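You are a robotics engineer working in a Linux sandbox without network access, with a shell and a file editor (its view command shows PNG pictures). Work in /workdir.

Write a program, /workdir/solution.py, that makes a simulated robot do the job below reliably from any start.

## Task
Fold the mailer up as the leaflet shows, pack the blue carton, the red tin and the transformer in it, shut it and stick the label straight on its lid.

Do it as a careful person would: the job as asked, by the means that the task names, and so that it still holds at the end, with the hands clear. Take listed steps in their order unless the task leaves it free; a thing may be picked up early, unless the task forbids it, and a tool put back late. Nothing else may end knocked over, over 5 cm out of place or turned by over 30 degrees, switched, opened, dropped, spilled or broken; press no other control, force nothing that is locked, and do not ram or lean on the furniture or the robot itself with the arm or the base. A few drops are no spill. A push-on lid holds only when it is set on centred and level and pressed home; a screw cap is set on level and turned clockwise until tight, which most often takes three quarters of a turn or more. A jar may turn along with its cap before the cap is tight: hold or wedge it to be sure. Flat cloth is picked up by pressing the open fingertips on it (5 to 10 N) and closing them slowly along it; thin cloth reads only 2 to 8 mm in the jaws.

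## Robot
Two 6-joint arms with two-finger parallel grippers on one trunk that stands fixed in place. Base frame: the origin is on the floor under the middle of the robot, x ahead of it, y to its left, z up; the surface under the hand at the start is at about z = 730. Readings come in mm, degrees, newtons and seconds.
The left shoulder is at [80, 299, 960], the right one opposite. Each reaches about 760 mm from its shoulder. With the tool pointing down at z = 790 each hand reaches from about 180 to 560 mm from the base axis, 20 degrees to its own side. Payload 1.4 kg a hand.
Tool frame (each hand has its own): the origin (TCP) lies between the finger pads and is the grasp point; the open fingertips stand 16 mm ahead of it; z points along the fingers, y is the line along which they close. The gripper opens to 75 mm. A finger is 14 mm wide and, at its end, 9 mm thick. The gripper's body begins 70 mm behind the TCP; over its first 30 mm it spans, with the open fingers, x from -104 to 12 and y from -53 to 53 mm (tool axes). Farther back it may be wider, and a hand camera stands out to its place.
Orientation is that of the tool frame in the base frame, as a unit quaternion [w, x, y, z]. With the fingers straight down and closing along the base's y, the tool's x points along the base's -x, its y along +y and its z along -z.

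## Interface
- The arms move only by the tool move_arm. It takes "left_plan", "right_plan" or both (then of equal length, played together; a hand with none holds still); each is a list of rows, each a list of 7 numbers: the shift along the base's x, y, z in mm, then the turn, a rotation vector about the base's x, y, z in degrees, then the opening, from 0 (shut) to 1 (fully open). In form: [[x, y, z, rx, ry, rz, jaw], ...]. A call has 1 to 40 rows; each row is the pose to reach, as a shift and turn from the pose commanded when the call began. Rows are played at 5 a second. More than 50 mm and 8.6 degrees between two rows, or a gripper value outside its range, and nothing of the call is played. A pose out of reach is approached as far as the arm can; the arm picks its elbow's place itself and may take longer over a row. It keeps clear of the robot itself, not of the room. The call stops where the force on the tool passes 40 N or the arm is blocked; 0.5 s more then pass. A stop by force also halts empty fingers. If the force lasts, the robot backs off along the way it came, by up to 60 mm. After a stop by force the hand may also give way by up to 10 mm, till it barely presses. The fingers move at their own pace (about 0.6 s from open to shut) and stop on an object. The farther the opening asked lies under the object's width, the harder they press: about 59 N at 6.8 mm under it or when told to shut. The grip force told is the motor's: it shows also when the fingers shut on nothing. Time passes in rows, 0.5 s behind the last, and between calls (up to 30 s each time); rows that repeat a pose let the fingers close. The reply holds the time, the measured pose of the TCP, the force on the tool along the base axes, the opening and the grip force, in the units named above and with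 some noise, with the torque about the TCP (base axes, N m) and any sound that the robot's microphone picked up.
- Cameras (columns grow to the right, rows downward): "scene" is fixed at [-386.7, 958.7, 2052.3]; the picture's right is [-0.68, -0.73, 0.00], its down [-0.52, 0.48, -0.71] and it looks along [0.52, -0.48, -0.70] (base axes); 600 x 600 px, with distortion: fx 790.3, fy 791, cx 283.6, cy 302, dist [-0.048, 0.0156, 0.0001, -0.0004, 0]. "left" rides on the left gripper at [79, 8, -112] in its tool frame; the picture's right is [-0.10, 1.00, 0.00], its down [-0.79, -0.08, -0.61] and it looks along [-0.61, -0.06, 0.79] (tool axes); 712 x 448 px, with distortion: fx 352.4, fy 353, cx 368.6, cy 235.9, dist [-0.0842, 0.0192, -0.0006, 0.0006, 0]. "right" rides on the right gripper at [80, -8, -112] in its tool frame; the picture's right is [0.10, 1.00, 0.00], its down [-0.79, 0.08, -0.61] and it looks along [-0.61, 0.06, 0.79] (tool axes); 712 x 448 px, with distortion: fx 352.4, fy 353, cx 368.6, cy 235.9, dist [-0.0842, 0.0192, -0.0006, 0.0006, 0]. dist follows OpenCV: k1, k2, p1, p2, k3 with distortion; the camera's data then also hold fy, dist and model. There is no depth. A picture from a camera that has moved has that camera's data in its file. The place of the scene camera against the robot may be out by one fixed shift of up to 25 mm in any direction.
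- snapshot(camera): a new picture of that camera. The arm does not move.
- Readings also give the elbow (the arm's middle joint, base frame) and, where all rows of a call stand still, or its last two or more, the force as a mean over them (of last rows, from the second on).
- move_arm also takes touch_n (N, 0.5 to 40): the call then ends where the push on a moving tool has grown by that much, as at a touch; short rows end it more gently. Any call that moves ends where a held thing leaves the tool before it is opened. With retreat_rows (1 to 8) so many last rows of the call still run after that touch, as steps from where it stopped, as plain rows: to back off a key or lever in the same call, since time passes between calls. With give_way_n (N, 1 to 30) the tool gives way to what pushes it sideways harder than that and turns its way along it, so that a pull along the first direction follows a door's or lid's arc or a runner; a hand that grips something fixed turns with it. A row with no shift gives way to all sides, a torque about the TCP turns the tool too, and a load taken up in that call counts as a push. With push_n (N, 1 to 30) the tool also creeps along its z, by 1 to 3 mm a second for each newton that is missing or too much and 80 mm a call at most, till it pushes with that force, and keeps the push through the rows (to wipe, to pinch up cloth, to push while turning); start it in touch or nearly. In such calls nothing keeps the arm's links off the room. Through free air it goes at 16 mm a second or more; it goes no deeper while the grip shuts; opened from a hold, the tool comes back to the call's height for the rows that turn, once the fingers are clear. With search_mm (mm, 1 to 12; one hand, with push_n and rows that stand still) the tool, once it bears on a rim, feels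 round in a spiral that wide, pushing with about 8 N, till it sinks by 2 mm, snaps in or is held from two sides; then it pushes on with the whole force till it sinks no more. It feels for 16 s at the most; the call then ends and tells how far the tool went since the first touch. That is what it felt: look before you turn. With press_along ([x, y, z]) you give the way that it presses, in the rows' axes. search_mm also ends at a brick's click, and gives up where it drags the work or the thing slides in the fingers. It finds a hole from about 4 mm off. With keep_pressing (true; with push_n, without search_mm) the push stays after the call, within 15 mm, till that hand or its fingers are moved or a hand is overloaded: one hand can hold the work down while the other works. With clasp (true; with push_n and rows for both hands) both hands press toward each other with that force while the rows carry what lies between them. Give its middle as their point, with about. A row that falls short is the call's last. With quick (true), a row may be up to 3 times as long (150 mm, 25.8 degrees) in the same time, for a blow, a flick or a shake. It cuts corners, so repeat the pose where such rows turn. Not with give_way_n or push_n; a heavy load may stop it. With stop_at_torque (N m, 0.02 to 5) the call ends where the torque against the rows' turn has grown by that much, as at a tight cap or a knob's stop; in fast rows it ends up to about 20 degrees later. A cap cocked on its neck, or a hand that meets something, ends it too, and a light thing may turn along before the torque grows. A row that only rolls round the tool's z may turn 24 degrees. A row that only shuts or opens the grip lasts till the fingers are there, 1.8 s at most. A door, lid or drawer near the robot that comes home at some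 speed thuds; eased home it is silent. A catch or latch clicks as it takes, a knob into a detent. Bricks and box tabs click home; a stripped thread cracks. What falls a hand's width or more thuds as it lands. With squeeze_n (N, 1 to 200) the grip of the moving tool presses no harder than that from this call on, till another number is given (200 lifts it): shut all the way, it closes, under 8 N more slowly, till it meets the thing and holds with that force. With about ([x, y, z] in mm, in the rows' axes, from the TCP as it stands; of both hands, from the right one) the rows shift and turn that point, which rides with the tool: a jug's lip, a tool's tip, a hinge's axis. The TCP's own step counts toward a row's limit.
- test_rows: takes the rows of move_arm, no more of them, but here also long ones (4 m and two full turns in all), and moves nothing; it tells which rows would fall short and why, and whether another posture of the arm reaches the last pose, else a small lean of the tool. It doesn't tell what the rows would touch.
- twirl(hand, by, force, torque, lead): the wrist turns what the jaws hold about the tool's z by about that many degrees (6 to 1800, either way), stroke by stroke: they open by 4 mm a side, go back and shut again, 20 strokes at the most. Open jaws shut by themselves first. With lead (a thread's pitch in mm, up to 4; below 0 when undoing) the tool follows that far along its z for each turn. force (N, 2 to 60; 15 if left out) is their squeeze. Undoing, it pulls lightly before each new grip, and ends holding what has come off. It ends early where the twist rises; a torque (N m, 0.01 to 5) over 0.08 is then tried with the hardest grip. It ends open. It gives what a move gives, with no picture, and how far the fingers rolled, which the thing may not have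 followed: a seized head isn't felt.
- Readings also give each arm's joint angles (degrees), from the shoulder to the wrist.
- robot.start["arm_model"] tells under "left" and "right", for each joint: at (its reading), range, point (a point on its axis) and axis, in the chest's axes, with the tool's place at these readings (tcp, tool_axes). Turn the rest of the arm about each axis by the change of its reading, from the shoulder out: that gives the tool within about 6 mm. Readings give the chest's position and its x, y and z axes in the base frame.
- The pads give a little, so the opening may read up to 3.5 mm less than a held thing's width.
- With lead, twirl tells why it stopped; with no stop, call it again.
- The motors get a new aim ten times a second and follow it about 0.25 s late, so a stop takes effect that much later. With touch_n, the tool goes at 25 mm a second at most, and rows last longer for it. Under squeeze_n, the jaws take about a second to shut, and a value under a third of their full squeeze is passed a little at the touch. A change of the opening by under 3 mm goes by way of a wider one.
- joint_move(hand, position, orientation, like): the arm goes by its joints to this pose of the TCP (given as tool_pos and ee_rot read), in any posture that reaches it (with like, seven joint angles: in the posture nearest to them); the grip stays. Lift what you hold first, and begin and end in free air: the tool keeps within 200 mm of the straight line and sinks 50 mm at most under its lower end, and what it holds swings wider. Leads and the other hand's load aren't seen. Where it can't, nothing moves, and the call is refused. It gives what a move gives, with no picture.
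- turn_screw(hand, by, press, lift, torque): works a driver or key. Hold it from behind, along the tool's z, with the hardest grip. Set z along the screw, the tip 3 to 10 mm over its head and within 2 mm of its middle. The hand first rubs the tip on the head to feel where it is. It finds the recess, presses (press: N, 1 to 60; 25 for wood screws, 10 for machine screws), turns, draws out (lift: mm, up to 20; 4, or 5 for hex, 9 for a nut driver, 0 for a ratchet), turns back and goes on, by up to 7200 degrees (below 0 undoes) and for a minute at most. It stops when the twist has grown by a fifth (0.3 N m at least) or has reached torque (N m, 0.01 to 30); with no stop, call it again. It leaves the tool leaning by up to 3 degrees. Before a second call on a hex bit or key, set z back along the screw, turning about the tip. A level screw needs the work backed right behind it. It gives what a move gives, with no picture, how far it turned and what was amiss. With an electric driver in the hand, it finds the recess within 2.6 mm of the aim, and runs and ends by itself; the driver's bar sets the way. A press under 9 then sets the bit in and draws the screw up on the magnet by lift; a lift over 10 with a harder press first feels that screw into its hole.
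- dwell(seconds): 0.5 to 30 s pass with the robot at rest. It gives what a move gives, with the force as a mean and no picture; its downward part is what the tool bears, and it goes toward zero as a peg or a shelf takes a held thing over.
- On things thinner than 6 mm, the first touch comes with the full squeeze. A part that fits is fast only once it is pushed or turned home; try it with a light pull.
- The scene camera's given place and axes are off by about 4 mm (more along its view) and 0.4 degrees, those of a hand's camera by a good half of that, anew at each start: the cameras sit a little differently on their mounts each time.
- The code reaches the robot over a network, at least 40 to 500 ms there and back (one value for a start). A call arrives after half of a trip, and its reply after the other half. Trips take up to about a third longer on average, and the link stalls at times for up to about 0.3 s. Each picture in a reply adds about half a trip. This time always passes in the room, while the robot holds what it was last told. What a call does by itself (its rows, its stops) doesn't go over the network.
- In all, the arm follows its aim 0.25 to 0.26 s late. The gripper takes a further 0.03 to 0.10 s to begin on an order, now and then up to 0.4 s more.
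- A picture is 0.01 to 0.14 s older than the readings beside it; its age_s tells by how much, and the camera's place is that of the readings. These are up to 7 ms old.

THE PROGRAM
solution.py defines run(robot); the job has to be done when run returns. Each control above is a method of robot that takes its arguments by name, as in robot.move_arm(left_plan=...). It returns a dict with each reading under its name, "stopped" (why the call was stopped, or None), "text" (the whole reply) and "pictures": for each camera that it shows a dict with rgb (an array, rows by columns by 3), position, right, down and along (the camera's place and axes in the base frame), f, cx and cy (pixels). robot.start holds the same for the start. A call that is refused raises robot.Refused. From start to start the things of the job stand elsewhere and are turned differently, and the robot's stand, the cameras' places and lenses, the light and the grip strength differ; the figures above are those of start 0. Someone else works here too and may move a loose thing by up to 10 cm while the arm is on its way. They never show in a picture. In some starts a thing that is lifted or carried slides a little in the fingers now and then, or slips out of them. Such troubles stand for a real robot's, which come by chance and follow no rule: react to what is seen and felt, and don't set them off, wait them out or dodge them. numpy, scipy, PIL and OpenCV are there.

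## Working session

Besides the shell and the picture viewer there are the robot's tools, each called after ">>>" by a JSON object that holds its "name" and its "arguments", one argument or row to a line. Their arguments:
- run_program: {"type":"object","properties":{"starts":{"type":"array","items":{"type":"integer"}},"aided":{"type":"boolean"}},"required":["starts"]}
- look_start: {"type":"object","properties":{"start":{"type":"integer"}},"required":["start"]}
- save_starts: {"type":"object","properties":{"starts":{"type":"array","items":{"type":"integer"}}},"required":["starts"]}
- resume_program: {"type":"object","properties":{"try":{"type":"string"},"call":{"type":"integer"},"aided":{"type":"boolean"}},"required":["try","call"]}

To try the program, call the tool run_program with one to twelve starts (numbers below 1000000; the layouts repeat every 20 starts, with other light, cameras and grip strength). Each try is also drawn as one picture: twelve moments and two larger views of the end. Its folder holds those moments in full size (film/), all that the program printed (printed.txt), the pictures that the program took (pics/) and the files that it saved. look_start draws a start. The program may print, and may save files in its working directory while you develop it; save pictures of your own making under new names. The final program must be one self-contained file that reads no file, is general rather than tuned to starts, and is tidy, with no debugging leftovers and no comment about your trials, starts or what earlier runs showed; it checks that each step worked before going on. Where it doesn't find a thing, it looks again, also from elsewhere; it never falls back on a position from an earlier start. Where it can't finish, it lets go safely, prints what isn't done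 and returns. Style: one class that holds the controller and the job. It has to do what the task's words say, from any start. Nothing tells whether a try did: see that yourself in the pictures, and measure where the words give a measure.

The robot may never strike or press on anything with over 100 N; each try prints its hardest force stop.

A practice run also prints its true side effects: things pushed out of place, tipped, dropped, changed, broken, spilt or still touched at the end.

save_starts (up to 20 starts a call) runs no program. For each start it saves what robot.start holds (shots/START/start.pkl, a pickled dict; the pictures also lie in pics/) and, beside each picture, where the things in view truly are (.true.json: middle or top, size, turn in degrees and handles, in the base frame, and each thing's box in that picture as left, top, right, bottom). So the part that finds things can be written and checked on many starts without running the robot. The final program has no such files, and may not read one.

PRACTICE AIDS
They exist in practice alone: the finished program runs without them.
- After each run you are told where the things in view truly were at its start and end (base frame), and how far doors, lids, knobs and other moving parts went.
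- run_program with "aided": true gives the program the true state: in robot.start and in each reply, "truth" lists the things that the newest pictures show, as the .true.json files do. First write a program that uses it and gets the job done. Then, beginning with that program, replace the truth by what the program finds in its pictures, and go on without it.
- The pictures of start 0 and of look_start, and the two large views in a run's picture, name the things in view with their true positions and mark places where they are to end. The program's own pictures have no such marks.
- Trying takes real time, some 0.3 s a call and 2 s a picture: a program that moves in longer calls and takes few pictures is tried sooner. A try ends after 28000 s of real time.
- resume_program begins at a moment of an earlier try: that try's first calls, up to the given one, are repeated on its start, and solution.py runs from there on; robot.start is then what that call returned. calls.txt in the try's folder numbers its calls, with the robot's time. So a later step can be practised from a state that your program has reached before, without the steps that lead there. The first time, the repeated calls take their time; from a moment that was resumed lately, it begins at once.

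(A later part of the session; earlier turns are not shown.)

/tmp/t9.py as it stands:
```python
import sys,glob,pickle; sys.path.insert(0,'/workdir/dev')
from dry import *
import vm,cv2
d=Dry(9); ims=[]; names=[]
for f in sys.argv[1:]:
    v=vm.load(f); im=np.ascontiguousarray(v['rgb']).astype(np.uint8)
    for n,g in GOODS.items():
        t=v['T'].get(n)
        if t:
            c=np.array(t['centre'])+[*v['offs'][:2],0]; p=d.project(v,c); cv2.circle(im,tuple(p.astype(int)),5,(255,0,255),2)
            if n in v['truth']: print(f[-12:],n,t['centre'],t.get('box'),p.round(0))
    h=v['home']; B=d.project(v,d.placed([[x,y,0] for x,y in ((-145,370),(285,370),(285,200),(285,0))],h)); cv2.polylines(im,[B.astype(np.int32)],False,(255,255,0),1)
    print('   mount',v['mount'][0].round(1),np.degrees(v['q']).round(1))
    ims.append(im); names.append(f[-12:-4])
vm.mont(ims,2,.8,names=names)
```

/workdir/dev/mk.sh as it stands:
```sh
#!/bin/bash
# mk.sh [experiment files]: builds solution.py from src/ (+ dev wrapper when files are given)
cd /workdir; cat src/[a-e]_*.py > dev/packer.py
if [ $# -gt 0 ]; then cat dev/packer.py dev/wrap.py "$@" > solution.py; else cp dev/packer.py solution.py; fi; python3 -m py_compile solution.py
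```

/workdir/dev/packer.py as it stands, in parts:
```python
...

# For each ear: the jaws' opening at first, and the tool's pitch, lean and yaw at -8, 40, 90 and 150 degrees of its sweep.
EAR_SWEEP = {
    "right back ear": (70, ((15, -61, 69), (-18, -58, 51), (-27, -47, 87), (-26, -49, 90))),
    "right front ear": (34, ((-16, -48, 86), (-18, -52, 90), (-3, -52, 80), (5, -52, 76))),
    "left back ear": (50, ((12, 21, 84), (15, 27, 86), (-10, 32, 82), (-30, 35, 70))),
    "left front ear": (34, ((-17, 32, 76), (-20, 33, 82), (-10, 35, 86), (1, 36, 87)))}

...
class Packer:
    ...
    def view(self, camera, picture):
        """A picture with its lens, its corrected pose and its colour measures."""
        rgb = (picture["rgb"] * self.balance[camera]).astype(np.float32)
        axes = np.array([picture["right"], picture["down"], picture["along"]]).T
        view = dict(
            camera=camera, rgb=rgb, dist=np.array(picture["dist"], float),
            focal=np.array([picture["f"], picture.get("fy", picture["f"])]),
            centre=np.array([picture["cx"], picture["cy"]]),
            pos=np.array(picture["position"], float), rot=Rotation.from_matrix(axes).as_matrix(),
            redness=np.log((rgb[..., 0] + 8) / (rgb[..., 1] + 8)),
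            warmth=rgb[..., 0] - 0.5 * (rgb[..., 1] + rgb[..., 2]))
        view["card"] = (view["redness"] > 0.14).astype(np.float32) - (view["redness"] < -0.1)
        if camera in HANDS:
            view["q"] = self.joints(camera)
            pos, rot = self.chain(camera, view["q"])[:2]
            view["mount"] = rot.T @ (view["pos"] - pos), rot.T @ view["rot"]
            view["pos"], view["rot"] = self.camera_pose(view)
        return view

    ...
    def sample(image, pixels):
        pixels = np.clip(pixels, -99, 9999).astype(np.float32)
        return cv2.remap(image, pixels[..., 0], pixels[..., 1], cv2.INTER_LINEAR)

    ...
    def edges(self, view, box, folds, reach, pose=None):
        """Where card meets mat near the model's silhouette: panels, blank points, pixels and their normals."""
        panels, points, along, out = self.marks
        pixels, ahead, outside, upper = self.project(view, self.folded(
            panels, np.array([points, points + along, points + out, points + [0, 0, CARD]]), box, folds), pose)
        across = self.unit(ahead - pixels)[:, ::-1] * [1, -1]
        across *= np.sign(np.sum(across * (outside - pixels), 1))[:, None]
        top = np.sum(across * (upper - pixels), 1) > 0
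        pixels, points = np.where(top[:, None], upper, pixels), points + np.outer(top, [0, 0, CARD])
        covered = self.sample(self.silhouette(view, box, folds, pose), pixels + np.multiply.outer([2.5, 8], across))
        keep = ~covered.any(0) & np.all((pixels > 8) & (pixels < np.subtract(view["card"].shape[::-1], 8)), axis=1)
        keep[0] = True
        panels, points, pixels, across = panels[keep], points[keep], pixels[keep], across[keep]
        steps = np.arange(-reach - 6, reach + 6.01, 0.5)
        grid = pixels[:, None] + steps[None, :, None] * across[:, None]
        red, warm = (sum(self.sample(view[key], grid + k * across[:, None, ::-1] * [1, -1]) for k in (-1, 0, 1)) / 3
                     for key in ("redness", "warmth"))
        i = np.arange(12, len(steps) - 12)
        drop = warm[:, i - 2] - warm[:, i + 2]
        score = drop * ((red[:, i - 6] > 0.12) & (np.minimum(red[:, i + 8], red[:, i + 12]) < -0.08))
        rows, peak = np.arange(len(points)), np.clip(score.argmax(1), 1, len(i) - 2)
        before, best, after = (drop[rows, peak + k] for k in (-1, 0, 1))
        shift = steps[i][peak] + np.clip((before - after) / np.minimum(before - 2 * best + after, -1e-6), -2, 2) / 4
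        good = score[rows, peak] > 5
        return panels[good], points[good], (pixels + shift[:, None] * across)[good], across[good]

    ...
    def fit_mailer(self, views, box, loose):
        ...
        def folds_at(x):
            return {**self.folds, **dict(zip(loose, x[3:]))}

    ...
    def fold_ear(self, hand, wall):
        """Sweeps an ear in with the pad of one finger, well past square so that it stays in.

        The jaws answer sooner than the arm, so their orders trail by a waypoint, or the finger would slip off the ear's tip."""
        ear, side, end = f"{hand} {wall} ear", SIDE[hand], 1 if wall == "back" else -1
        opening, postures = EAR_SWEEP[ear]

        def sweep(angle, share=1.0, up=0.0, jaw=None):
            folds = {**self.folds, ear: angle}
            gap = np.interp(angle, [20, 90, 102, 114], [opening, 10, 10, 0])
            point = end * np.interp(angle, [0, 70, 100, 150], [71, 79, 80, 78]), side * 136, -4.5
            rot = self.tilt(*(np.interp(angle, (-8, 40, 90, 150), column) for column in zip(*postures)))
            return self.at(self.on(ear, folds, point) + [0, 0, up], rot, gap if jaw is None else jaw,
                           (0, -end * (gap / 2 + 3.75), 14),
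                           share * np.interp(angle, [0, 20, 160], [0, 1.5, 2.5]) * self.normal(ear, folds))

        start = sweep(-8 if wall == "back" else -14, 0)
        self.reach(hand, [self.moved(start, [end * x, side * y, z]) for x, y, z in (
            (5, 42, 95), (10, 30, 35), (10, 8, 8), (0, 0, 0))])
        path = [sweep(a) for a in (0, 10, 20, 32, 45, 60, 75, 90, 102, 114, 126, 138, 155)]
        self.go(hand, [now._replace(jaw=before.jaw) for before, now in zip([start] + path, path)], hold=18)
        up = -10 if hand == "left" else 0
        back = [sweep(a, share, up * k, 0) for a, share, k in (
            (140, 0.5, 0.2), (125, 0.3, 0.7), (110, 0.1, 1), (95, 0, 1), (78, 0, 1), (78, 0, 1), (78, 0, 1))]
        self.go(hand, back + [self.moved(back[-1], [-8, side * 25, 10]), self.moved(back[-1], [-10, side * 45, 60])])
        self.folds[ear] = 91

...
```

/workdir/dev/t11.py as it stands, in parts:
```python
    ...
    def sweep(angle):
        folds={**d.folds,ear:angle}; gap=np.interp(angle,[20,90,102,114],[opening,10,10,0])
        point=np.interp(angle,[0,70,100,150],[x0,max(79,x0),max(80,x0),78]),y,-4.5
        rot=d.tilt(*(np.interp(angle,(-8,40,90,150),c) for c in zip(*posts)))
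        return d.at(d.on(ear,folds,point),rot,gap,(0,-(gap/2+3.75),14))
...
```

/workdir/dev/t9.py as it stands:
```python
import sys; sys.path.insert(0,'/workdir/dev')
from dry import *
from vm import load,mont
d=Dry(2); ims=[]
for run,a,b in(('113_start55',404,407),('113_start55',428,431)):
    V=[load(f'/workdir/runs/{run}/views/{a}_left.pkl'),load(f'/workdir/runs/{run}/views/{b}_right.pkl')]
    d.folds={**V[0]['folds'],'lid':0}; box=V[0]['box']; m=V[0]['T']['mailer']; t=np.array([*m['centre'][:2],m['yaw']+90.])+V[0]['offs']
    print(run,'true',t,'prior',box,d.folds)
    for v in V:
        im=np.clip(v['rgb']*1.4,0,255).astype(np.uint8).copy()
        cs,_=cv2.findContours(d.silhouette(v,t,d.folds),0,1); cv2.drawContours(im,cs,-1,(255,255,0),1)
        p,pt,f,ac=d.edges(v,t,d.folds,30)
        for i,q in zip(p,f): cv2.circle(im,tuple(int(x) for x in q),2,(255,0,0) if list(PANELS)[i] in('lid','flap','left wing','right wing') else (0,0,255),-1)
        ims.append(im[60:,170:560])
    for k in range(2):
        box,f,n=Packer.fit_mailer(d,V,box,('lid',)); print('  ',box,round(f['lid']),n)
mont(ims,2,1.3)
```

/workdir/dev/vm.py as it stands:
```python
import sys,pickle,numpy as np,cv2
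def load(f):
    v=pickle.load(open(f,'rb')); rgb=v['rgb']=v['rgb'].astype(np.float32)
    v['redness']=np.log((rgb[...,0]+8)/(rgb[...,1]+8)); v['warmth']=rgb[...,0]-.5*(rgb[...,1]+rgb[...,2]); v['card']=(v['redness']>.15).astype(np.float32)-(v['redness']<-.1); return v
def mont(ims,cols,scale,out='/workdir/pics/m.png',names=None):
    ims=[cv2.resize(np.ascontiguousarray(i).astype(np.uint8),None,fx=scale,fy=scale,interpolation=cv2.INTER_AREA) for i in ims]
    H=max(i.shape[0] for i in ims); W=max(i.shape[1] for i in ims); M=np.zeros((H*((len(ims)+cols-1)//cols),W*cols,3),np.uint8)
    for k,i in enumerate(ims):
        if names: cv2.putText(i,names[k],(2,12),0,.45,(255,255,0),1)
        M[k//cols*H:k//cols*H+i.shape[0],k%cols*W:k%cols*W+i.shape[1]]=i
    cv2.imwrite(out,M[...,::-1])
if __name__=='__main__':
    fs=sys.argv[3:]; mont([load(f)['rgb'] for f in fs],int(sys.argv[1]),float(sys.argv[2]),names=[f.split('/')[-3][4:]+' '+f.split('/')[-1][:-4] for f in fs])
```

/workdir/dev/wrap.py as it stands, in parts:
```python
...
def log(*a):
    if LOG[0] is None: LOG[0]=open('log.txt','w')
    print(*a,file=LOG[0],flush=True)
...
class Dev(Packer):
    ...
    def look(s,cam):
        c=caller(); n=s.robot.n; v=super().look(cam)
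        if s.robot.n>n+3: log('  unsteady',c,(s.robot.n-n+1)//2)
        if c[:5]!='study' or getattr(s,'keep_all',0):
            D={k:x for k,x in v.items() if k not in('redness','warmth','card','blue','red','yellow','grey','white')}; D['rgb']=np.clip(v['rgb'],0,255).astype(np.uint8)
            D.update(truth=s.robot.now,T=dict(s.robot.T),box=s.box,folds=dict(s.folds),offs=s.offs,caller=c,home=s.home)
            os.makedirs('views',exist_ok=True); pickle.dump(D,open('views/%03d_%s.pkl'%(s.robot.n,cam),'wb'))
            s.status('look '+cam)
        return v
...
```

```bash
cd /workdir; cat > dev/e114.py <<'E'
import sys; sys.path.insert(0,'/workdir/dev'); from ed import *
sub('''        axes = np.array([picture["right"], picture["down"], picture["along"]]).T
''','''        red, green, blue = np.log(rgb + 8).transpose(2, 0, 1)
        axes = np.array([picture["right"], picture["down"], picture["along"]]).T
''')
sub('''            redness=np.log((rgb[..., 0] + 8) / (rgb[..., 1] + 8)),
''','''            redness=red - green, brownness=np.minimum(red - green, np.maximum(green - blue - 0.1, 0)),
''')
sub('''(view["redness"] > 0.14).astype(np.float32) - (view["redness"] < -0.1)''','''(view["brownness"] > 0.14).astype(np.float32) - (view["brownness"] < -0.1)''')
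sub('''        red, warm = (sum(self.sample(view[key], grid + k * across[:, None, ::-1] * [1, -1]) for k in (-1, 0, 1)) / 3
                     for key in ("redness", "warmth"))''','''        brown, warm = (sum(self.sample(view[key], grid + k * across[:, None, ::-1] * [1, -1]) for k in (-1, 0, 1)) / 3
                       for key in ("brownness", "warmth"))''')
sub('''((red[:, i - 6] > 0.12) & (np.minimum(red[:, i + 8], red[:, i + 12]) < -0.08))''','''((brown[:, i - 6] > 0.12) & (np.minimum(brown[:, i + 8], brown[:, i + 12]) < -0.08))''')
sub('''dict(zip(loose, x[3:]))}''','''dict(zip(loose, np.maximum(x[3:], -3)))}''')
sub('''# For each ear: the jaws' opening at first, and the tool's pitch, lean and yaw at -8, 40, 90 and 150 degrees of its sweep.''',
'''# For each ear: the jaws' opening and the finger's place along the blank at first, and the tool's pitch, lean and yaw
# at -8, 40, 90 and 150 degrees of its sweep.''')
sub('"right back ear": (70, (','"right back ear": (70, 71, (')
sub('"right front ear": (34, (','"right front ear": (34, 71, (')
sub('"left back ear": (50, (','"left back ear": (50, 82, (')
sub('"left front ear": (34, (','"left front ear": (34, 71, (')
sub('opening, postures = EAR_SWEEP[ear]','opening, place, postures = EAR_SWEEP[ear]')
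sub('[71, 79, 80, 78]','[place, 79, 80, 78]')
E
python3 dev/e114.py; sed -i "s/not in('redness','warmth'/not in('redness','brownness','warmth'/" dev/wrap.py
sed -i "s/v\['card'\]=(v\['redness'\]>.15).astype(np.float32)-(v\['redness'\]<-.1); return v/v['brownness']=np.minimum(v['redness'],np.maximum(np.log((rgb[...,1]+8)\/(rgb[...,2]+8))-.1,0)); v['card']=(v['brownness']>.14).astype(np.float32)-(v['brownness']<-.1); return v/" dev/vm.py; dev/mk.sh; python3 dev/t9.py
for f in runs/11[03]_*/log.txt; do echo $(echo $f | cut -d/ -f2) $(for k in "make_room:9" "lift_floor:15" "secure_ear:5" "crease_side:12" "grasp h" "bend_flap:14" "tuck_flap:12" "press_lid:2" "take_label:11" "lay_label:11" unsteady; do echo -n "${k%%[: ]*}=$(grep -c "$k" $f) "; done); done
```

```text
113_start55 true [358.   66.2   2.5] prior [354.   66.3   2.8] {'floor': 0.0, 'front': np.float64(85.11307405448132), 'back': np.float64(85.76717394663527), 'lid': 0, 'flap': 0.0, 'left front ear': 91, 'left back ear': 91, 'left wing': 44, 'left outer': 89.5, 'left top': 87, 'left inner': 93, 'right front ear': 91, 'right back ear': 91, 'right wing': 44, 'right outer': 89.5, 'right top': 87, 'right inner': 93}
   [359.8  66.4   2.5] -2 366
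   [359.8  66.4   2.5] -2 366
113_start55 true [372.   67.2   0.5] prior [367.5  67.3   1.3] {'floor': 0.0, 'front': np.float64(85.11307405448132), 'back': np.float64(85.76717394663527), 'lid': 0, 'flap': np.float64(0.0), 'left front ear': 91, 'left back ear': 91, 'left wing': 88, 'left outer': 89.5, 'left top': 87, 'left inner': 93, 'right front ear': 91, 'right back ear': 91, 'right wing': 88, 'right outer': 89.5, 'right top': 87, 'right inner': 93}
   [372.8  67.7   0.3] -3 371
   [372.8  67.7   0.3] -3 372
110_start52 make_room=1 lift_floor=1 secure_ear=4 crease_side=2 grasp=4 bend_flap=1 tuck_flap=1 press_lid=1 take_label=1 lay_label=1 unsteady=0
110_start53 make_room=0 lift_floor=1 secure_ear=4 crease_side=2 grasp=4 bend_flap=1 tuck_flap=1 press_lid=1 take_label=1 lay_label=1 unsteady=0
110_start54 make_room=0 lift_floor=1 secure_ear=4 crease_side=2 grasp=3 bend_flap=1 tuck_flap=1 press_lid=1 take_label=0 lay_label=0 unsteady=0
110_start55 make_room=1 lift_floor=1 secure_ear=4 crease_side=2 grasp=5 bend_flap=1 tuck_flap=1 press_lid=1 take_label=0 lay_label=0 unsteady=1
110_start56 make_room=1 lift_floor=1 secure_ear=4 crease_side=2 grasp=4 bend_flap=1 tuck_flap=1 press_lid=1 take_label=1 lay_label=1 unsteady=1
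110_start57 make_room=1 lift_floor=1 secure_ear=4 crease_side=2 grasp=3 bend_flap=1 tuck_flap=1 press_lid=1 take_label=1 lay_label=1 unsteady=0
110_start58 make_room=0 lift_floor=1 secure_ear=4 crease_side=2 grasp=7 bend_flap=2 tuck_flap=1 press_lid=1 take_label=1 lay_label=1 unsteady=0
110_start59 make_room=0 lift_floor=1 secure_ear=4 crease_side=2 grasp=3 bend_flap=1 tuck_flap=1 press_lid=1 take_label=1 lay_label=1 unsteady=0
110_start60 make_room=0 lift_floor=1 secure_ear=4 crease_side=2 grasp=3 bend_flap=1 tuck_flap=1 press_lid=1 take_label=1 lay_label=1 unsteady=0
110_start61 make_room=1 lift_floor=1 secure_ear=4 crease_side=2 grasp=3 bend_flap=1 tuck_flap=1 press_lid=1 take_label=1 lay_label=1 unsteady=0
110_start62 make_room=1 lift_floor=1 secure_ear=4 crease_side=2 grasp=3 bend_flap=1 tuck_flap=1 press_lid=1 take_label=1 lay_label=1 unsteady=0
110_start68 make_room=1 lift_floor=1 secure_ear=4 crease_side=2 grasp=3 bend_flap=1 tuck_flap=1 press_lid=1 take_label=1 lay_label=1 unsteady=0
113_start54 make_room=0 lift_floor=1 secure_ear=4 crease_side=2 grasp=3 bend_flap=1 tuck_flap=1 press_lid=1 take_label=1 lay_label=1 unsteady=0
113_start55 make_room=1 lift_floor=1 secure_ear=4 crease_side=2 grasp=4 bend_flap=3 tuck_flap=0 press_lid=0 take_label=0 lay_label=0 unsteady=0
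113_start63 make_room=0 lift_floor=1 secure_ear=4 crease_side=2 grasp=4 bend_flap=1 tuck_flap=1 press_lid=1 take_label=1 lay_label=1 unsteady=0
113_start65 make_room=1 lift_floor=1 secure_ear=4 crease_side=2 grasp=3 bend_flap=1 tuck_flap=1 press_lid=1 take_label=1 lay_label=1 unsteady=0
113_start67 make_room=1 lift_floor=1 secure_ear=4 crease_side=2 grasp=4 bend_flap=1 tuck_flap=1 press_lid=1 take_label=1 lay_label=1 unsteady=1
113_start69 make_room=1 lift_floor=1 secure_ear=4 crease_side=2 grasp=3 bend_flap=1 tuck_flap=1 press_lid=1 take_label=1 lay_label=1 unsteady=0
113_start71 make_room=1 lift_floor=1 secure_ear=4 crease_side=2 grasp=6 bend_flap=1 tuck_flap=1 press_lid=1 take_label=1 lay_label=1 unsteady=1
113_start74 make_room=0 lift_floor=1 secure_ear=4 crease_side=2 grasp=3 bend_flap=1 tuck_flap=1 press_lid=1 take_label=1 lay_label=1 unsteady=0
113_start76 make_room=1 lift_floor=1 secure_ear=4 crease_side=2 grasp=3 bend_flap=1 tuck_flap=1 press_lid=1 take_label=1 lay_label=1 unsteady=0
113_start77 make_room=1 lift_floor=1 secure_ear=4 crease_side=3 grasp=3 bend_flap=1 tuck_flap=1 press_lid=1 take_label=1 lay_label=1 unsteady=1
113_start79 make_room=0 lift_floor=1 secure_ear=4 crease_side=2 grasp=3 bend_flap=1 tuck_flap=1 press_lid=1 take_label=1 lay_label=1 unsteady=1
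113_start88 make_room=1 lift_floor=1 secure_ear=4 crease_side=2 grasp=3 bend_flap=1 tuck_flap=1 press_lid=1 take_label=1 lay_label=1 unsteady=0
```

```bash
cd /workdir && sh dev/mk.sh && wc solution.py && python3 -m py_compile solution.py && awk 'length>120' solution.py | wc -l && ls runs | tail -5
```

```text
 1722 11907 96143 solution.py
77
113_start74
113_start76
113_start77
113_start79
113_start88
```

>>> {"name": "run_program", "arguments": {
  "starts": [64,66,70,72,73,75,78,91,96,99,108,95]
}}

```text
start 64: the program ran to its end; ended at 221 s after 120 calls; force stops 0; side effects: none; picture: runs/114_start64/film.png
truly, at the start (base frame, mm): mailer middle [374.0, 165.0, 742.0], turned -90.0 degrees; blue carton middle [579.0, 379.0, 752.0], turned 161.0 degrees; mailer inside top [378.0, 165.0, 744.0], turned -90.0 degrees; red tin middle [667.0, 456.0, 749.0], turned 16.0 degrees; transformer middle [441.0, 494.0, 752.0], turned 135.0 degrees; label middle [542.0, -110.0, 816.0], turned -90.0 degrees; mailer right front ear middle [287.0, 49.0, 742.0], turned to -0.0 degrees (shut 90.0, open 0.0); mailer left inner wall middle [374.0, 352.0, 742.0], turned to -0.0 degrees (shut 90.0, open 0.0); mailer left wall top middle [374.0, 320.0, 742.0], turned to -0.0 degrees (shut 90.0, open 0.0); mailer left outer wall middle [374.0, 287.0, 742.0], turned to 0.0 degrees (shut 90.0, open 0.0); mailer left front ear middle [287.0, 281.0, 742.0], turned to -0.0 degrees (shut 90.0, open 0.0); mailer right wall top middle [374.0, 10.0, 742.0], turned to -0.0 degrees (shut 90.0, open 0.0); mailer right outer wall middle [374.0, 42.0, 742.0], turned to 0.0 degrees (shut 90.0, open 0.0); mailer right inner wall middle [374.0, -22.0, 742.0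], turned to -0.0 degrees (shut 90.0, open 0.0); mailer left back ear middle [461.0, 281.0, 742.0], turned to 0.0 degrees (shut 90.0, open 0.0); mailer front wall middle [286.0, 165.0, 742.0], turned to 0.0 degrees (shut 90.0, open 0.0)
truly, at the end (base frame, mm): mailer middle [358.0, 165.0, 742.0], turned -90.0 degrees; blue carton middle [579.0, 379.0, 752.0], turned 161.0 degrees; mailer inside top [362.0, 165.0, 744.0], turned -90.0 degrees; red tin middle [667.0, 456.0, 748.0], turned 16.0 degrees; transformer middle [441.0, 494.0, 752.0], turned 135.0 degrees; label middle [542.0, -110.0, 816.0], turned -90.0 degrees; mailer left front ear middle [296.0, 281.0, 770.0], turned to -0.8 degrees (shut 90.0, open 0.0); mailer left inner wall middle [359.0, 351.0, 743.0], turned to -0.0 degrees (shut 90.0, open 0.0); mailer left wall top middle [359.0, 320.0, 743.0], turned to 0.0 degrees (shut 90.0, open 0.0); mailer left outer wall middle [359.0, 287.0, 743.0], turned to 0.0 degrees (shut 90.0, open 0.0); mailer left lid wing middle [490.0, 268.0, 834.0], turned to 0.6 degrees (shut 90.0, open 0.0); mailer front wall middle [296.0, 165.0, 771.0], turned to 83.3 degrees (shut 90.0, open 0.0); mailer left back ear middle [434.0, 280.0, 765.0], turned to 1.1 degrees (shut 90.0, open 0.0); mailer lid middle [489.0, 164.0, 833.0], turned to -0.5 degrees (shut 90.0, open 0.0); mailer back wall middle [435.0, 164.0, 765.0], turned to 52.0 degrees (shut 90.0, open 0.0); mailer tuck flap middle [540.0, 164.0, 898.0], turned to -0.0 degrees (shut 90.0, open 0.0)
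truly, parts that move: mailer right front ear turns from 90 (shut) to 0 (open) degrees: -0 at the start, -12.4 to -0 on the way, -1.2 at the end; mailer left inner wall turns from 90 (shut) to 0 (open) degrees: -0 at the start, -0.2 to -0 on the way, -0 at the end; mailer left wall top turns from 90 (shut) to 0 (open) degrees: -0 at the start, -0 to 0.2 on the way, 0 at the end; mailer left outer wall turns from 90 (shut) to 0 (open) degrees: 0 at the start, -0.3 to 1.8 on the way, 0 at the end; mailer left front ear turns from 90 (shut) to 0 (open) degrees: -0 at the start, -12.4 to -0 on the way, -0.8 at the end; mailer right wall top turns from 90 (shut) to 0 (open) degrees: -0 at the start, -0 to -0 on the way, 0 at the end; mailer right outer wall turns from 90 (shut) to 0 (open) degrees: 0 at the start, 0 to 0.5 on the way, 0.5 at the end; mailer right inner wall turns from 90 (shut) to 0 (open) degrees: -0 at the start, -0 to -0 on the way, -0 at the end
Stopped: the front and back wall do not stand. Not done: the back wall, the right ears, the right wall, the left wall, packing the goods, the lid's wings, the tuck flap, shutting the lid, the label.

start 66: the program ran to its end; ended at 959 s after 489 calls; force stops 1, the hardest at 40 N; side effects: none; picture: runs/114_start66/film.png
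truly, at the start (base frame, mm): mailer middle [316.0, 60.0, 742.0], turned -90.0 degrees; blue carton middle [512.0, 385.0, 752.0], turned -6.0 degrees; mailer inside top [320.0, 60.0, 744.0], turned -90.0 degrees; red tin middle [590.0, 329.0, 751.0], turned -90.0 degrees; transformer middle [587.0, 255.0, 752.0], turned -58.0 degrees; label middle [486.0, -214.0, 816.0], turned -90.0 degrees; mailer right front ear middle [230.0, -56.0, 742.0], turned to -0.0 degrees (shut 90.0, open 0.0); mailer right outer wall middle [317.0, -62.0, 742.0], turned to 0.0 degrees (shut 90.0, open 0.0); mailer right wall top middle [317.0, -94.0, 742.0], turned to -0.0 degrees (shut 90.0, open 0.0); mailer right inner wall middle [317.0, -126.0, 742.0], turned to -0.0 degrees (shut 90.0, open 0.0); mailer front wall middle [228.0, 60.0, 742.0], turned to 0.0 degrees (shut 90.0, open 0.0); mailer right back ear middle [403.0, -55.0, 742.0], turned to 0.0 degrees (shut 90.0, open 0.0); packing board middle [386.0, 61.0, 735.0], turned -90.0 degrees; mailer back wall middle [404.0, 61.0, 742.0], turned to -0.0 degrees (shut 90.0, open 0.0); mailer left inner wall middle [315.0, 247.0, 742.0], turned to 0.0 degrees (shut 90.0, open 0.0); mailer left wall top middle [315.0, 215.0, 742.0], turned to -0.0 degrees (shut 90.0, open 0.0)
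truly, at the end (base frame, mm): mailer middle [347.0, 57.0, 742.0], turned -86.0 degrees; label middle [345.0, 41.0, 800.0], turned -87.0 degrees; mailer left wall top middle [341.0, 147.0, 800.0], turned to 91.9 degrees (shut 90.0, open 0.0); mailer left outer wall middle [341.0, 150.0, 772.0], turned to 89.5 degrees (shut 90.0, open 0.0); mailer left lid wing middle [342.0, 139.0, 777.0], turned to 89.5 degrees (shut 90.0, open 0.0); mailer left inner wall middle [341.0, 143.0, 772.0], turned to 87.4 degrees (shut 90.0, open 0.0); mailer right wall top middle [353.0, -33.0, 800.0], turned to 91.3 degrees (shut 90.0, open 0.0); mailer right front ear middle [319.0, -36.0, 772.0], turned to 89.5 degrees (shut 90.0, open 0.0); label feeder middle [524.0, -213.0, 778.0], turned -90.0 degrees; mailer right outer wall middle [353.0, -37.0, 772.0], turned to 89.5 degrees (shut 90.0, open 0.0); mailer right inner wall middle [353.0, -30.0, 772.0], turned to 88.0 degrees (shut 90.0, open 0.0); mailer right lid wing middle [353.0, -25.0, 777.0], turned to 91.7 degrees (shut 90.0, open 0.0); cable reeler supply drum middle [70.0, 680.0, 1030.0], turned to 0.0 degrees (shut 0.0, open 360.0); mailer lid middle [347.0, 57.0, 798.0], turned to 91.0 degrees (shut 90.0, open 0.0); mailer front wall middle [286.0, 53.0, 771.0], turned to 86.1 degrees (shut 90.0, open 0.0); mailer tuck flap middle [291.0, 53.0, 770.0], turned to 88.5 degrees (shut 90.0, open 0.0)
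truly, parts that move: mailer right front ear turns from 90 (shut) to 0 (open) degrees: -0 at the start, -11.6 to 165.4 on the way, 89.5 at the end; mailer right outer wall turns from 90 (shut) to 0 (open) degrees: 0 at the start, 0 to 90.5 on the way, 89.5 at the end; mailer right wall top turns from 90 (shut) to 0 (open) degrees: -0 at the start, -0 to 98.7 on the way, 91.3 at the end; mailer right inner wall turns from 90 (shut) to 0 (open) degrees: -0 at the start, -0 to 112.1 on the way, 88 at the end; mailer front wall turns from 90 (shut) to 0 (open) degrees: 0 at the start, 0 to 141.8 on the way, 86.1 at the end; mailer right back ear turns from 90 (shut) to 0 (open) degrees: 0 at the start, -0.7 to 157.5 on the way, 89.5 at the end; mailer back wall turns from 90 (shut) to 0 (open) degrees: -0 at the start, -0 to 134.6 on the way, 91.3 at the end; mailer left inner wall turns from 90 (shut) to 0 (open) degrees: 0 at the start, 0 to 111.6 on the way, 87.4 at the end
The mailer is folded, packed, shut and labelled.

start 70: the program ran to its end; ended at 958 s after 475 calls; force stops 0; side effects: none; picture: runs/114_start70/film.png
truly, at the start (base frame, mm): mailer middle [329.0, 58.0, 742.0], turned -90.0 degrees; blue carton middle [560.0, 401.0, 752.0], turned 21.0 degrees; mailer inside top [333.0, 58.0, 744.0], turned -90.0 degrees; red tin middle [416.0, 337.0, 751.0], turned -86.0 degrees; transformer middle [592.0, 174.0, 752.0], turned 8.0 degrees; label middle [496.0, -217.0, 816.0], turned -90.0 degrees; mailer right front ear middle [241.0, -58.0, 742.0], turned to -0.0 degrees (shut 90.0, open 0.0); mailer right outer wall middle [328.0, -64.0, 742.0], turned to 0.0 degrees (shut 90.0, open 0.0); mailer front wall middle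 [241.0, 58.0, 742.0], turned to 0.0 degrees (shut 90.0, open 0.0); mailer right wall top middle [328.0, -97.0, 742.0], turned to -0.0 degrees (shut 90.0, open 0.0); mailer right inner wall middle [328.0, -129.0, 742.0], turned to -0.0 degrees (shut 90.0, open 0.0); mailer right back ear middle [415.0, -58.0, 742.0], turned to 0.0 degrees (shut 90.0, open 0.0); packing board middle [399.0, 58.0, 735.0], turned -90.0 degrees; mailer back wall middle [417.0, 58.0, 742.0], turned to -0.0 degrees (shut 90.0, open 0.0); mailer left inner wall middle [329.0, 245.0, 742.0], turned to -0.0 degrees (shut 90.0, open 0.0); mailer left wall top middle [329.0, 213.0, 742.0], turned to -0.0 degrees (shut 90.0, open 0.0)
truly, at the end (base frame, mm): mailer middle [367.0, 55.0, 742.0], turned -85.0 degrees; label middle [367.0, 40.0, 800.0], turned -86.0 degrees; mailer left wall top middle [360.0, 144.0, 800.0], turned to 92.1 degrees (shut 90.0, open 0.0); mailer left outer wall middle [359.0, 148.0, 772.0], turned to 89.5 degrees (shut 90.0, open 0.0); mailer left lid wing middle [360.0, 136.0, 777.0], turned to 89.9 degrees (shut 90.0, open 0.0); mailer left inner wall middle [360.0, 141.0, 772.0], turned to 87.2 degrees (shut 90.0, open 0.0); mailer right wall top middle [374.0, -35.0, 801.0], turned to 88.4 degrees (shut 90.0, open 0.0); mailer right front ear middle [340.0, -38.0, 772.0], turned to 89.5 degrees (shut 90.0, open 0.0); label feeder middle [534.0, -217.0, 778.0], turned -90.0 degrees; mailer right outer wall middle [375.0, -39.0, 772.0], turned to 89.5 degrees (shut 90.0, open 0.0); mailer right inner wall middle [374.0, -32.0, 772.0], turned to 90.9 degrees (shut 90.0, open 0.0); mailer right lid wing middle [374.0, -27.0, 777.0], turned to 90.1 degrees (shut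 90.0, open 0.0); mailer lid middle [367.0, 55.0, 798.0], turned to 91.0 degrees (shut 90.0, open 0.0); cable reeler supply drum middle [70.0, 680.0, 1030.0], turned to 0.0 degrees (shut 0.0, open 360.0); mailer front wall middle [306.0, 50.0, 771.0], turned to 86.1 degrees (shut 90.0, open 0.0); mailer tuck flap middle [311.0, 50.0, 770.0], turned to 88.5 degrees (shut 90.0, open 0.0)
truly, parts that move: mailer right front ear turns from 90 (shut) to 0 (open) degrees: -0 at the start, -18.1 to 164.3 on the way, 89.5 at the end; mailer right outer wall turns from 90 (shut) to 0 (open) degrees: 0 at the start, 0 to 90.5 on the way, 89.5 at the end; mailer front wall turns from 90 (shut) to 0 (open) degrees: 0 at the start, 0 to 144.5 on the way, 86.1 at the end; mailer right wall top turns from 90 (shut) to 0 (open) degrees: -0 at the start, -0 to 98.6 on the way, 88.4 at the end; mailer right inner wall turns from 90 (shut) to 0 (open) degrees: -0 at the start, -0 to 111.5 on the way, 90.9 at the end; mailer right back ear turns from 90 (shut) to 0 (open) degrees: 0 at the start, -0.2 to 162.2 on the way, 89.5 at the end; mailer back wall turns from 90 (shut) to 0 (open) degrees: -0 at the start, -0 to 133.7 on the way, 91.3 at the end; mailer left inner wall turns from 90 (shut) to 0 (open) degrees: -0 at the start, -0 to 112 on the way, 87.2 at the end
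The mailer is folded, packed, shut and labelled.

start 72: the program ran to its end; ended at 918 s after 457 calls; force stops 1, the hardest at 40 N; side effects: none; picture: runs/114_start72/film.png
truly, at the start (base frame, mm): mailer middle [324.0, 165.0, 742.0], turned -90.0 degrees; blue carton middle [549.0, 501.0, 752.0], turned 135.0 degrees; mailer inside top [328.0, 165.0, 744.0], turned -90.0 degrees; red tin middle [360.0, 450.0, 751.0], turned -166.0 degrees; transformer middle [539.0, 382.0, 752.0], turned 8.0 degrees; label middle [492.0, -110.0, 816.0], turned -90.0 degrees; mailer right front ear middle [237.0, 49.0, 742.0], turned to -0.0 degrees (shut 90.0, open 0.0); mailer right outer wall middle [324.0, 42.0, 742.0], turned to 0.0 degrees (shut 90.0, open 0.0); mailer right wall top middle [324.0, 10.0, 742.0], turned to -0.0 degrees (shut 90.0, open 0.0); mailer right inner wall middle [324.0, -22.0, 742.0], turned to -0.0 degrees (shut 90.0, open 0.0); mailer left inner wall middle [324.0, 352.0, 742.0], turned to -0.0 degrees (shut 90.0, open 0.0); mailer front wall middle [236.0, 165.0, 742.0], turned to 0.0 degrees (shut 90.0, open 0.0); mailer left wall top middle [324.0, 320.0, 742.0], turned to -0.0 degrees (shut 90.0, open 0.0); mailer right back ear middle [411.0, 49.0, 742.0], turned to 0.0 degrees (shut 90.0, open 0.0); mailer left outer wall middle [324.0, 287.0, 742.0], turned to 0.0 degrees (shut 90.0, open 0.0); mailer left front ear middle [237.0, 281.0, 742.0], turned to -0.0 degrees (shut 90.0, open 0.0)
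truly, at the end (base frame, mm): mailer middle [369.0, 163.0, 742.0], turned -84.0 degrees; label middle [368.0, 143.0, 800.0], turned -84.0 degrees; mailer left wall top middle [360.0, 253.0, 800.0], turned to 92.0 degrees (shut 90.0, open 0.0); mailer left front ear middle [324.0, 249.0, 772.0], turned to 89.5 degrees (shut 90.0, open 0.0); mailer left outer wall middle [359.0, 256.0, 772.0], turned to 89.5 degrees (shut 90.0, open 0.0); mailer left lid wing middle [360.0, 245.0, 777.0], turned to 89.6 degrees (shut 90.0, open 0.0); mailer lid middle [369.0, 163.0, 798.0], turned to 91.0 degrees (shut 90.0, open 0.0); mailer front wall middle [308.0, 157.0, 771.0], turned to 85.1 degrees (shut 90.0, open 0.0); mailer tuck flap middle [313.0, 157.0, 770.0], turned to 88.5 degrees (shut 90.0, open 0.0); mailer back wall middle [427.0, 169.0, 772.0], turned to 91.3 degrees (shut 90.0, open 0.0); packing board middle [394.0, 165.0, 735.0], turned -90.0 degrees; mailer right wall top middle [378.0, 73.0, 801.0], turned to 88.2 degrees (shut 90.0, open 0.0); mailer right lid wing middle [377.0, 81.0, 777.0], turned to 90.4 degrees (shut 90.0, open 0.0); mailer right front ear middle [343.0, 70.0, 772.0], turned to 89.5 degrees (shut 90.0, open 0.0); mailer right inner wall middle [378.0, 77.0, 772.0], turned to 91.1 degrees (shut 90.0, open 0.0); mailer right outer wall middle [378.0, 70.0, 772.0], turned to 89.5 degrees (shut 90.0, open 0.0)
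truly, parts that move: mailer right front ear turns from 90 (shut) to 0 (open) degrees: -0 at the start, -12.1 to 162.7 on the way, 89.5 at the end; mailer right outer wall turns from 90 (shut) to 0 (open) degrees: 0 at the start, 0 to 90.5 on the way, 89.5 at the end; mailer right wall top turns from 90 (shut) to 0 (open) degrees: -0 at the start, -0.1 to 95.3 on the way, 88.2 at the end; mailer right inner wall turns from 90 (shut) to 0 (open) degrees: -0 at the start, -0 to 108.7 on the way, 91.1 at the end; mailer left inner wall turns from 90 (shut) to 0 (open) degrees: -0 at the start, -0 to 111 on the way, 87.3 at the end; mailer front wall turns from 90 (shut) to 0 (open) degrees: 0 at the start, 0 to 142.1 on the way, 85.1 at the end; mailer left wall top turns from 90 (shut) to 0 (open) degrees: -0 at the start, -0 to 93.9 on the way, 92 at the end; mailer right back ear turns from 90 (shut) to 0 (open) degrees: 0 at the start, -0.2 to 160.1 on the way, 89.5 at the end
The mailer is folded, packed, shut and labelled.

start 73: the program ran to its end; ended at 1027 s after 482 calls; force stops 0; side effects: none; picture: runs/114_start73/film.png
truly, at the start (base frame, mm): mailer middle [374.0, 115.0, 742.0], turned -90.0 degrees; blue carton middle [670.0, 416.0, 749.0], turned -171.0 degrees; mailer inside top [378.0, 115.0, 744.0], turned -90.0 degrees; red tin middle [514.0, 347.0, 751.0], turned 151.0 degrees; transformer middle [449.0, 460.0, 752.0], turned 171.0 degrees; label middle [542.0, -160.0, 816.0], turned -90.0 degrees; mailer right front ear middle [287.0, -1.0, 742.0], turned to -0.0 degrees (shut 90.0, open 0.0); cable reeler supply drum middle [120.0, 730.0, 1030.0], turned to 0.0 degrees (shut 0.0, open 360.0); mailer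 right outer wall middle [374.0, -8.0, 742.0], turned to 0.0 degrees (shut 90.0, open 0.0); mailer right wall top middle [374.0, -40.0, 742.0], turned to -0.0 degrees (shut 90.0, open 0.0); mailer right inner wall middle [374.0, -72.0, 742.0], turned to -0.0 degrees (shut 90.0, open 0.0); mailer front wall middle [286.0, 115.0, 742.0], turned to 0.0 degrees (shut 90.0, open 0.0); mailer right back ear middle [461.0, -1.0, 742.0], turned to 0.0 degrees (shut 90.0, open 0.0); packing board middle [444.0, 115.0, 735.0], turned -90.0 degrees; mailer back wall middle [462.0, 115.0, 742.0], turned to -0.0 degrees (shut 90.0, open 0.0); mailer left front ear middle [287.0, 231.0, 742.0], turned to -0.0 degrees (shut 90.0, open 0.0)
truly, at the end (base frame, mm): mailer middle [385.0, 115.0, 742.0], turned -87.0 degrees; label middle [385.0, 94.0, 800.0], turned -87.0 degrees; mailer left wall top middle [381.0, 205.0, 800.0], turned to 92.2 degrees (shut 90.0, open 0.0); mailer left outer wall middle [380.0, 208.0, 772.0], turned to 89.5 degrees (shut 90.0, open 0.0); mailer left lid wing middle [381.0, 196.0, 777.0], turned to 92.0 degrees (shut 90.0, open 0.0); mailer left inner wall middle [381.0, 201.0, 772.0], turned to 87.1 degrees (shut 90.0, open 0.0); mailer lid middle [386.0, 115.0, 798.0], turned to 91.0 degrees (shut 90.0, open 0.0); mailer front wall middle [324.0, 112.0, 771.0], turned to 86.1 degrees (shut 90.0, open 0.0); mailer tuck flap middle [329.0, 112.0, 770.0], turned to 88.5 degrees (shut 90.0, open 0.0); mailer back wall middle [444.0, 118.0, 772.0], turned to 91.3 degrees (shut 90.0, open 0.0); mailer right wall top middle [390.0, 25.0, 801.0], turned to 88.3 degrees (shut 90.0, open 0.0); packing board middle [444.0, 115.0, 735.0], turned -90.0 degrees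; label feeder middle [580.0, -160.0, 778.0], turned -90.0 degrees; mailer right front ear middle [355.0, 23.0, 772.0], turned to 89.5 degrees (shut 90.0, open 0.0); mailer right outer wall middle [390.0, 22.0, 772.0], turned to 89.5 degrees (shut 90.0, open 0.0); mailer right lid wing middle [389.0, 35.0, 777.0], turned to 94.3 degrees (shut 90.0, open 0.0)
truly, parts that move: mailer right front ear turns from 90 (shut) to 0 (open) degrees: -0 at the start, -14.4 to 160.6 on the way, 89.5 at the end; cable reeler supply drum turns from 0 (shut) to 360 (open) degrees: 0 at the start, 0 to 0 on the way, 0 at the end; mailer right outer wall turns from 90 (shut) to 0 (open) degrees: 0 at the start, 0 to 90.5 on the way, 89.5 at the end; mailer right wall top turns from 90 (shut) to 0 (open) degrees: -0 at the start, -0 to 98.8 on the way, 88.3 at the end; mailer right inner wall turns from 90 (shut) to 0 (open) degrees: -0 at the start, -0 to 111.9 on the way, 91 at the end; mailer front wall turns from 90 (shut) to 0 (open) degrees: 0 at the start, 0 to 143.2 on the way, 86.1 at the end; mailer right back ear turns from 90 (shut) to 0 (open) degrees: 0 at the start, -0.5 to 161.1 on the way, 89.5 at the end; mailer back wall turns from 90 (shut) to 0 (open) degrees: -0 at the start, -0 to 133.7 on the way, 91.3 at the end
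The mailer is folded, packed, shut and labelled.

start 75: the program ran to its end; ended at 961 s after 502 calls; force stops 0; side effects: none; picture: runs/114_start75/film.png
truly, at the start (base frame, mm): mailer middle [328.0, 75.0, 742.0], turned -92.0 degrees; blue carton middle [359.0, 373.0, 752.0], turned 130.0 degrees; mailer inside top [332.0, 75.0, 744.0], turned -92.0 degrees; red tin middle [617.0, 345.0, 751.0], turned 80.0 degrees; transformer middle [453.0, 263.0, 752.0], turned -63.0 degrees; label middle [489.0, -205.0, 816.0], turned -92.0 degrees; mailer right front ear middle [238.0, -39.0, 742.0], turned to -0.0 degrees (shut 90.0, open 0.0); mailer right outer wall middle [325.0, -48.0, 742.0], turned to 0.0 degrees (shut 90.0, open 0.0); mailer right wall top middle [324.0, -80.0, 742.0], turned to -0.0 degrees (shut 90.0, open 0.0); mailer right inner wall middle [323.0, -112.0, 742.0], turned to -0.0 degrees (shut 90.0, open 0.0); mailer front wall middle [241.0, 77.0, 742.0], turned to 0.0 degrees (shut 90.0, open 0.0); mailer right back ear middle [412.0, -44.0, 742.0], turned to 0.0 degrees (shut 90.0, open 0.0); mailer left wall top middle [333.0, 229.0, 742.0], turned to -0.0 degrees (shut 90.0, open 0.0); mailer left inner wall middle [333.0, 261.0, 742.0], turned to -0.0 degrees (shut 90.0, open 0.0); packing board middle [398.0, 73.0, 735.0], turned -92.0 degrees; mailer left outer wall middle [332.0, 197.0, 742.0], turned to 0.0 degrees (shut 90.0, open 0.0)
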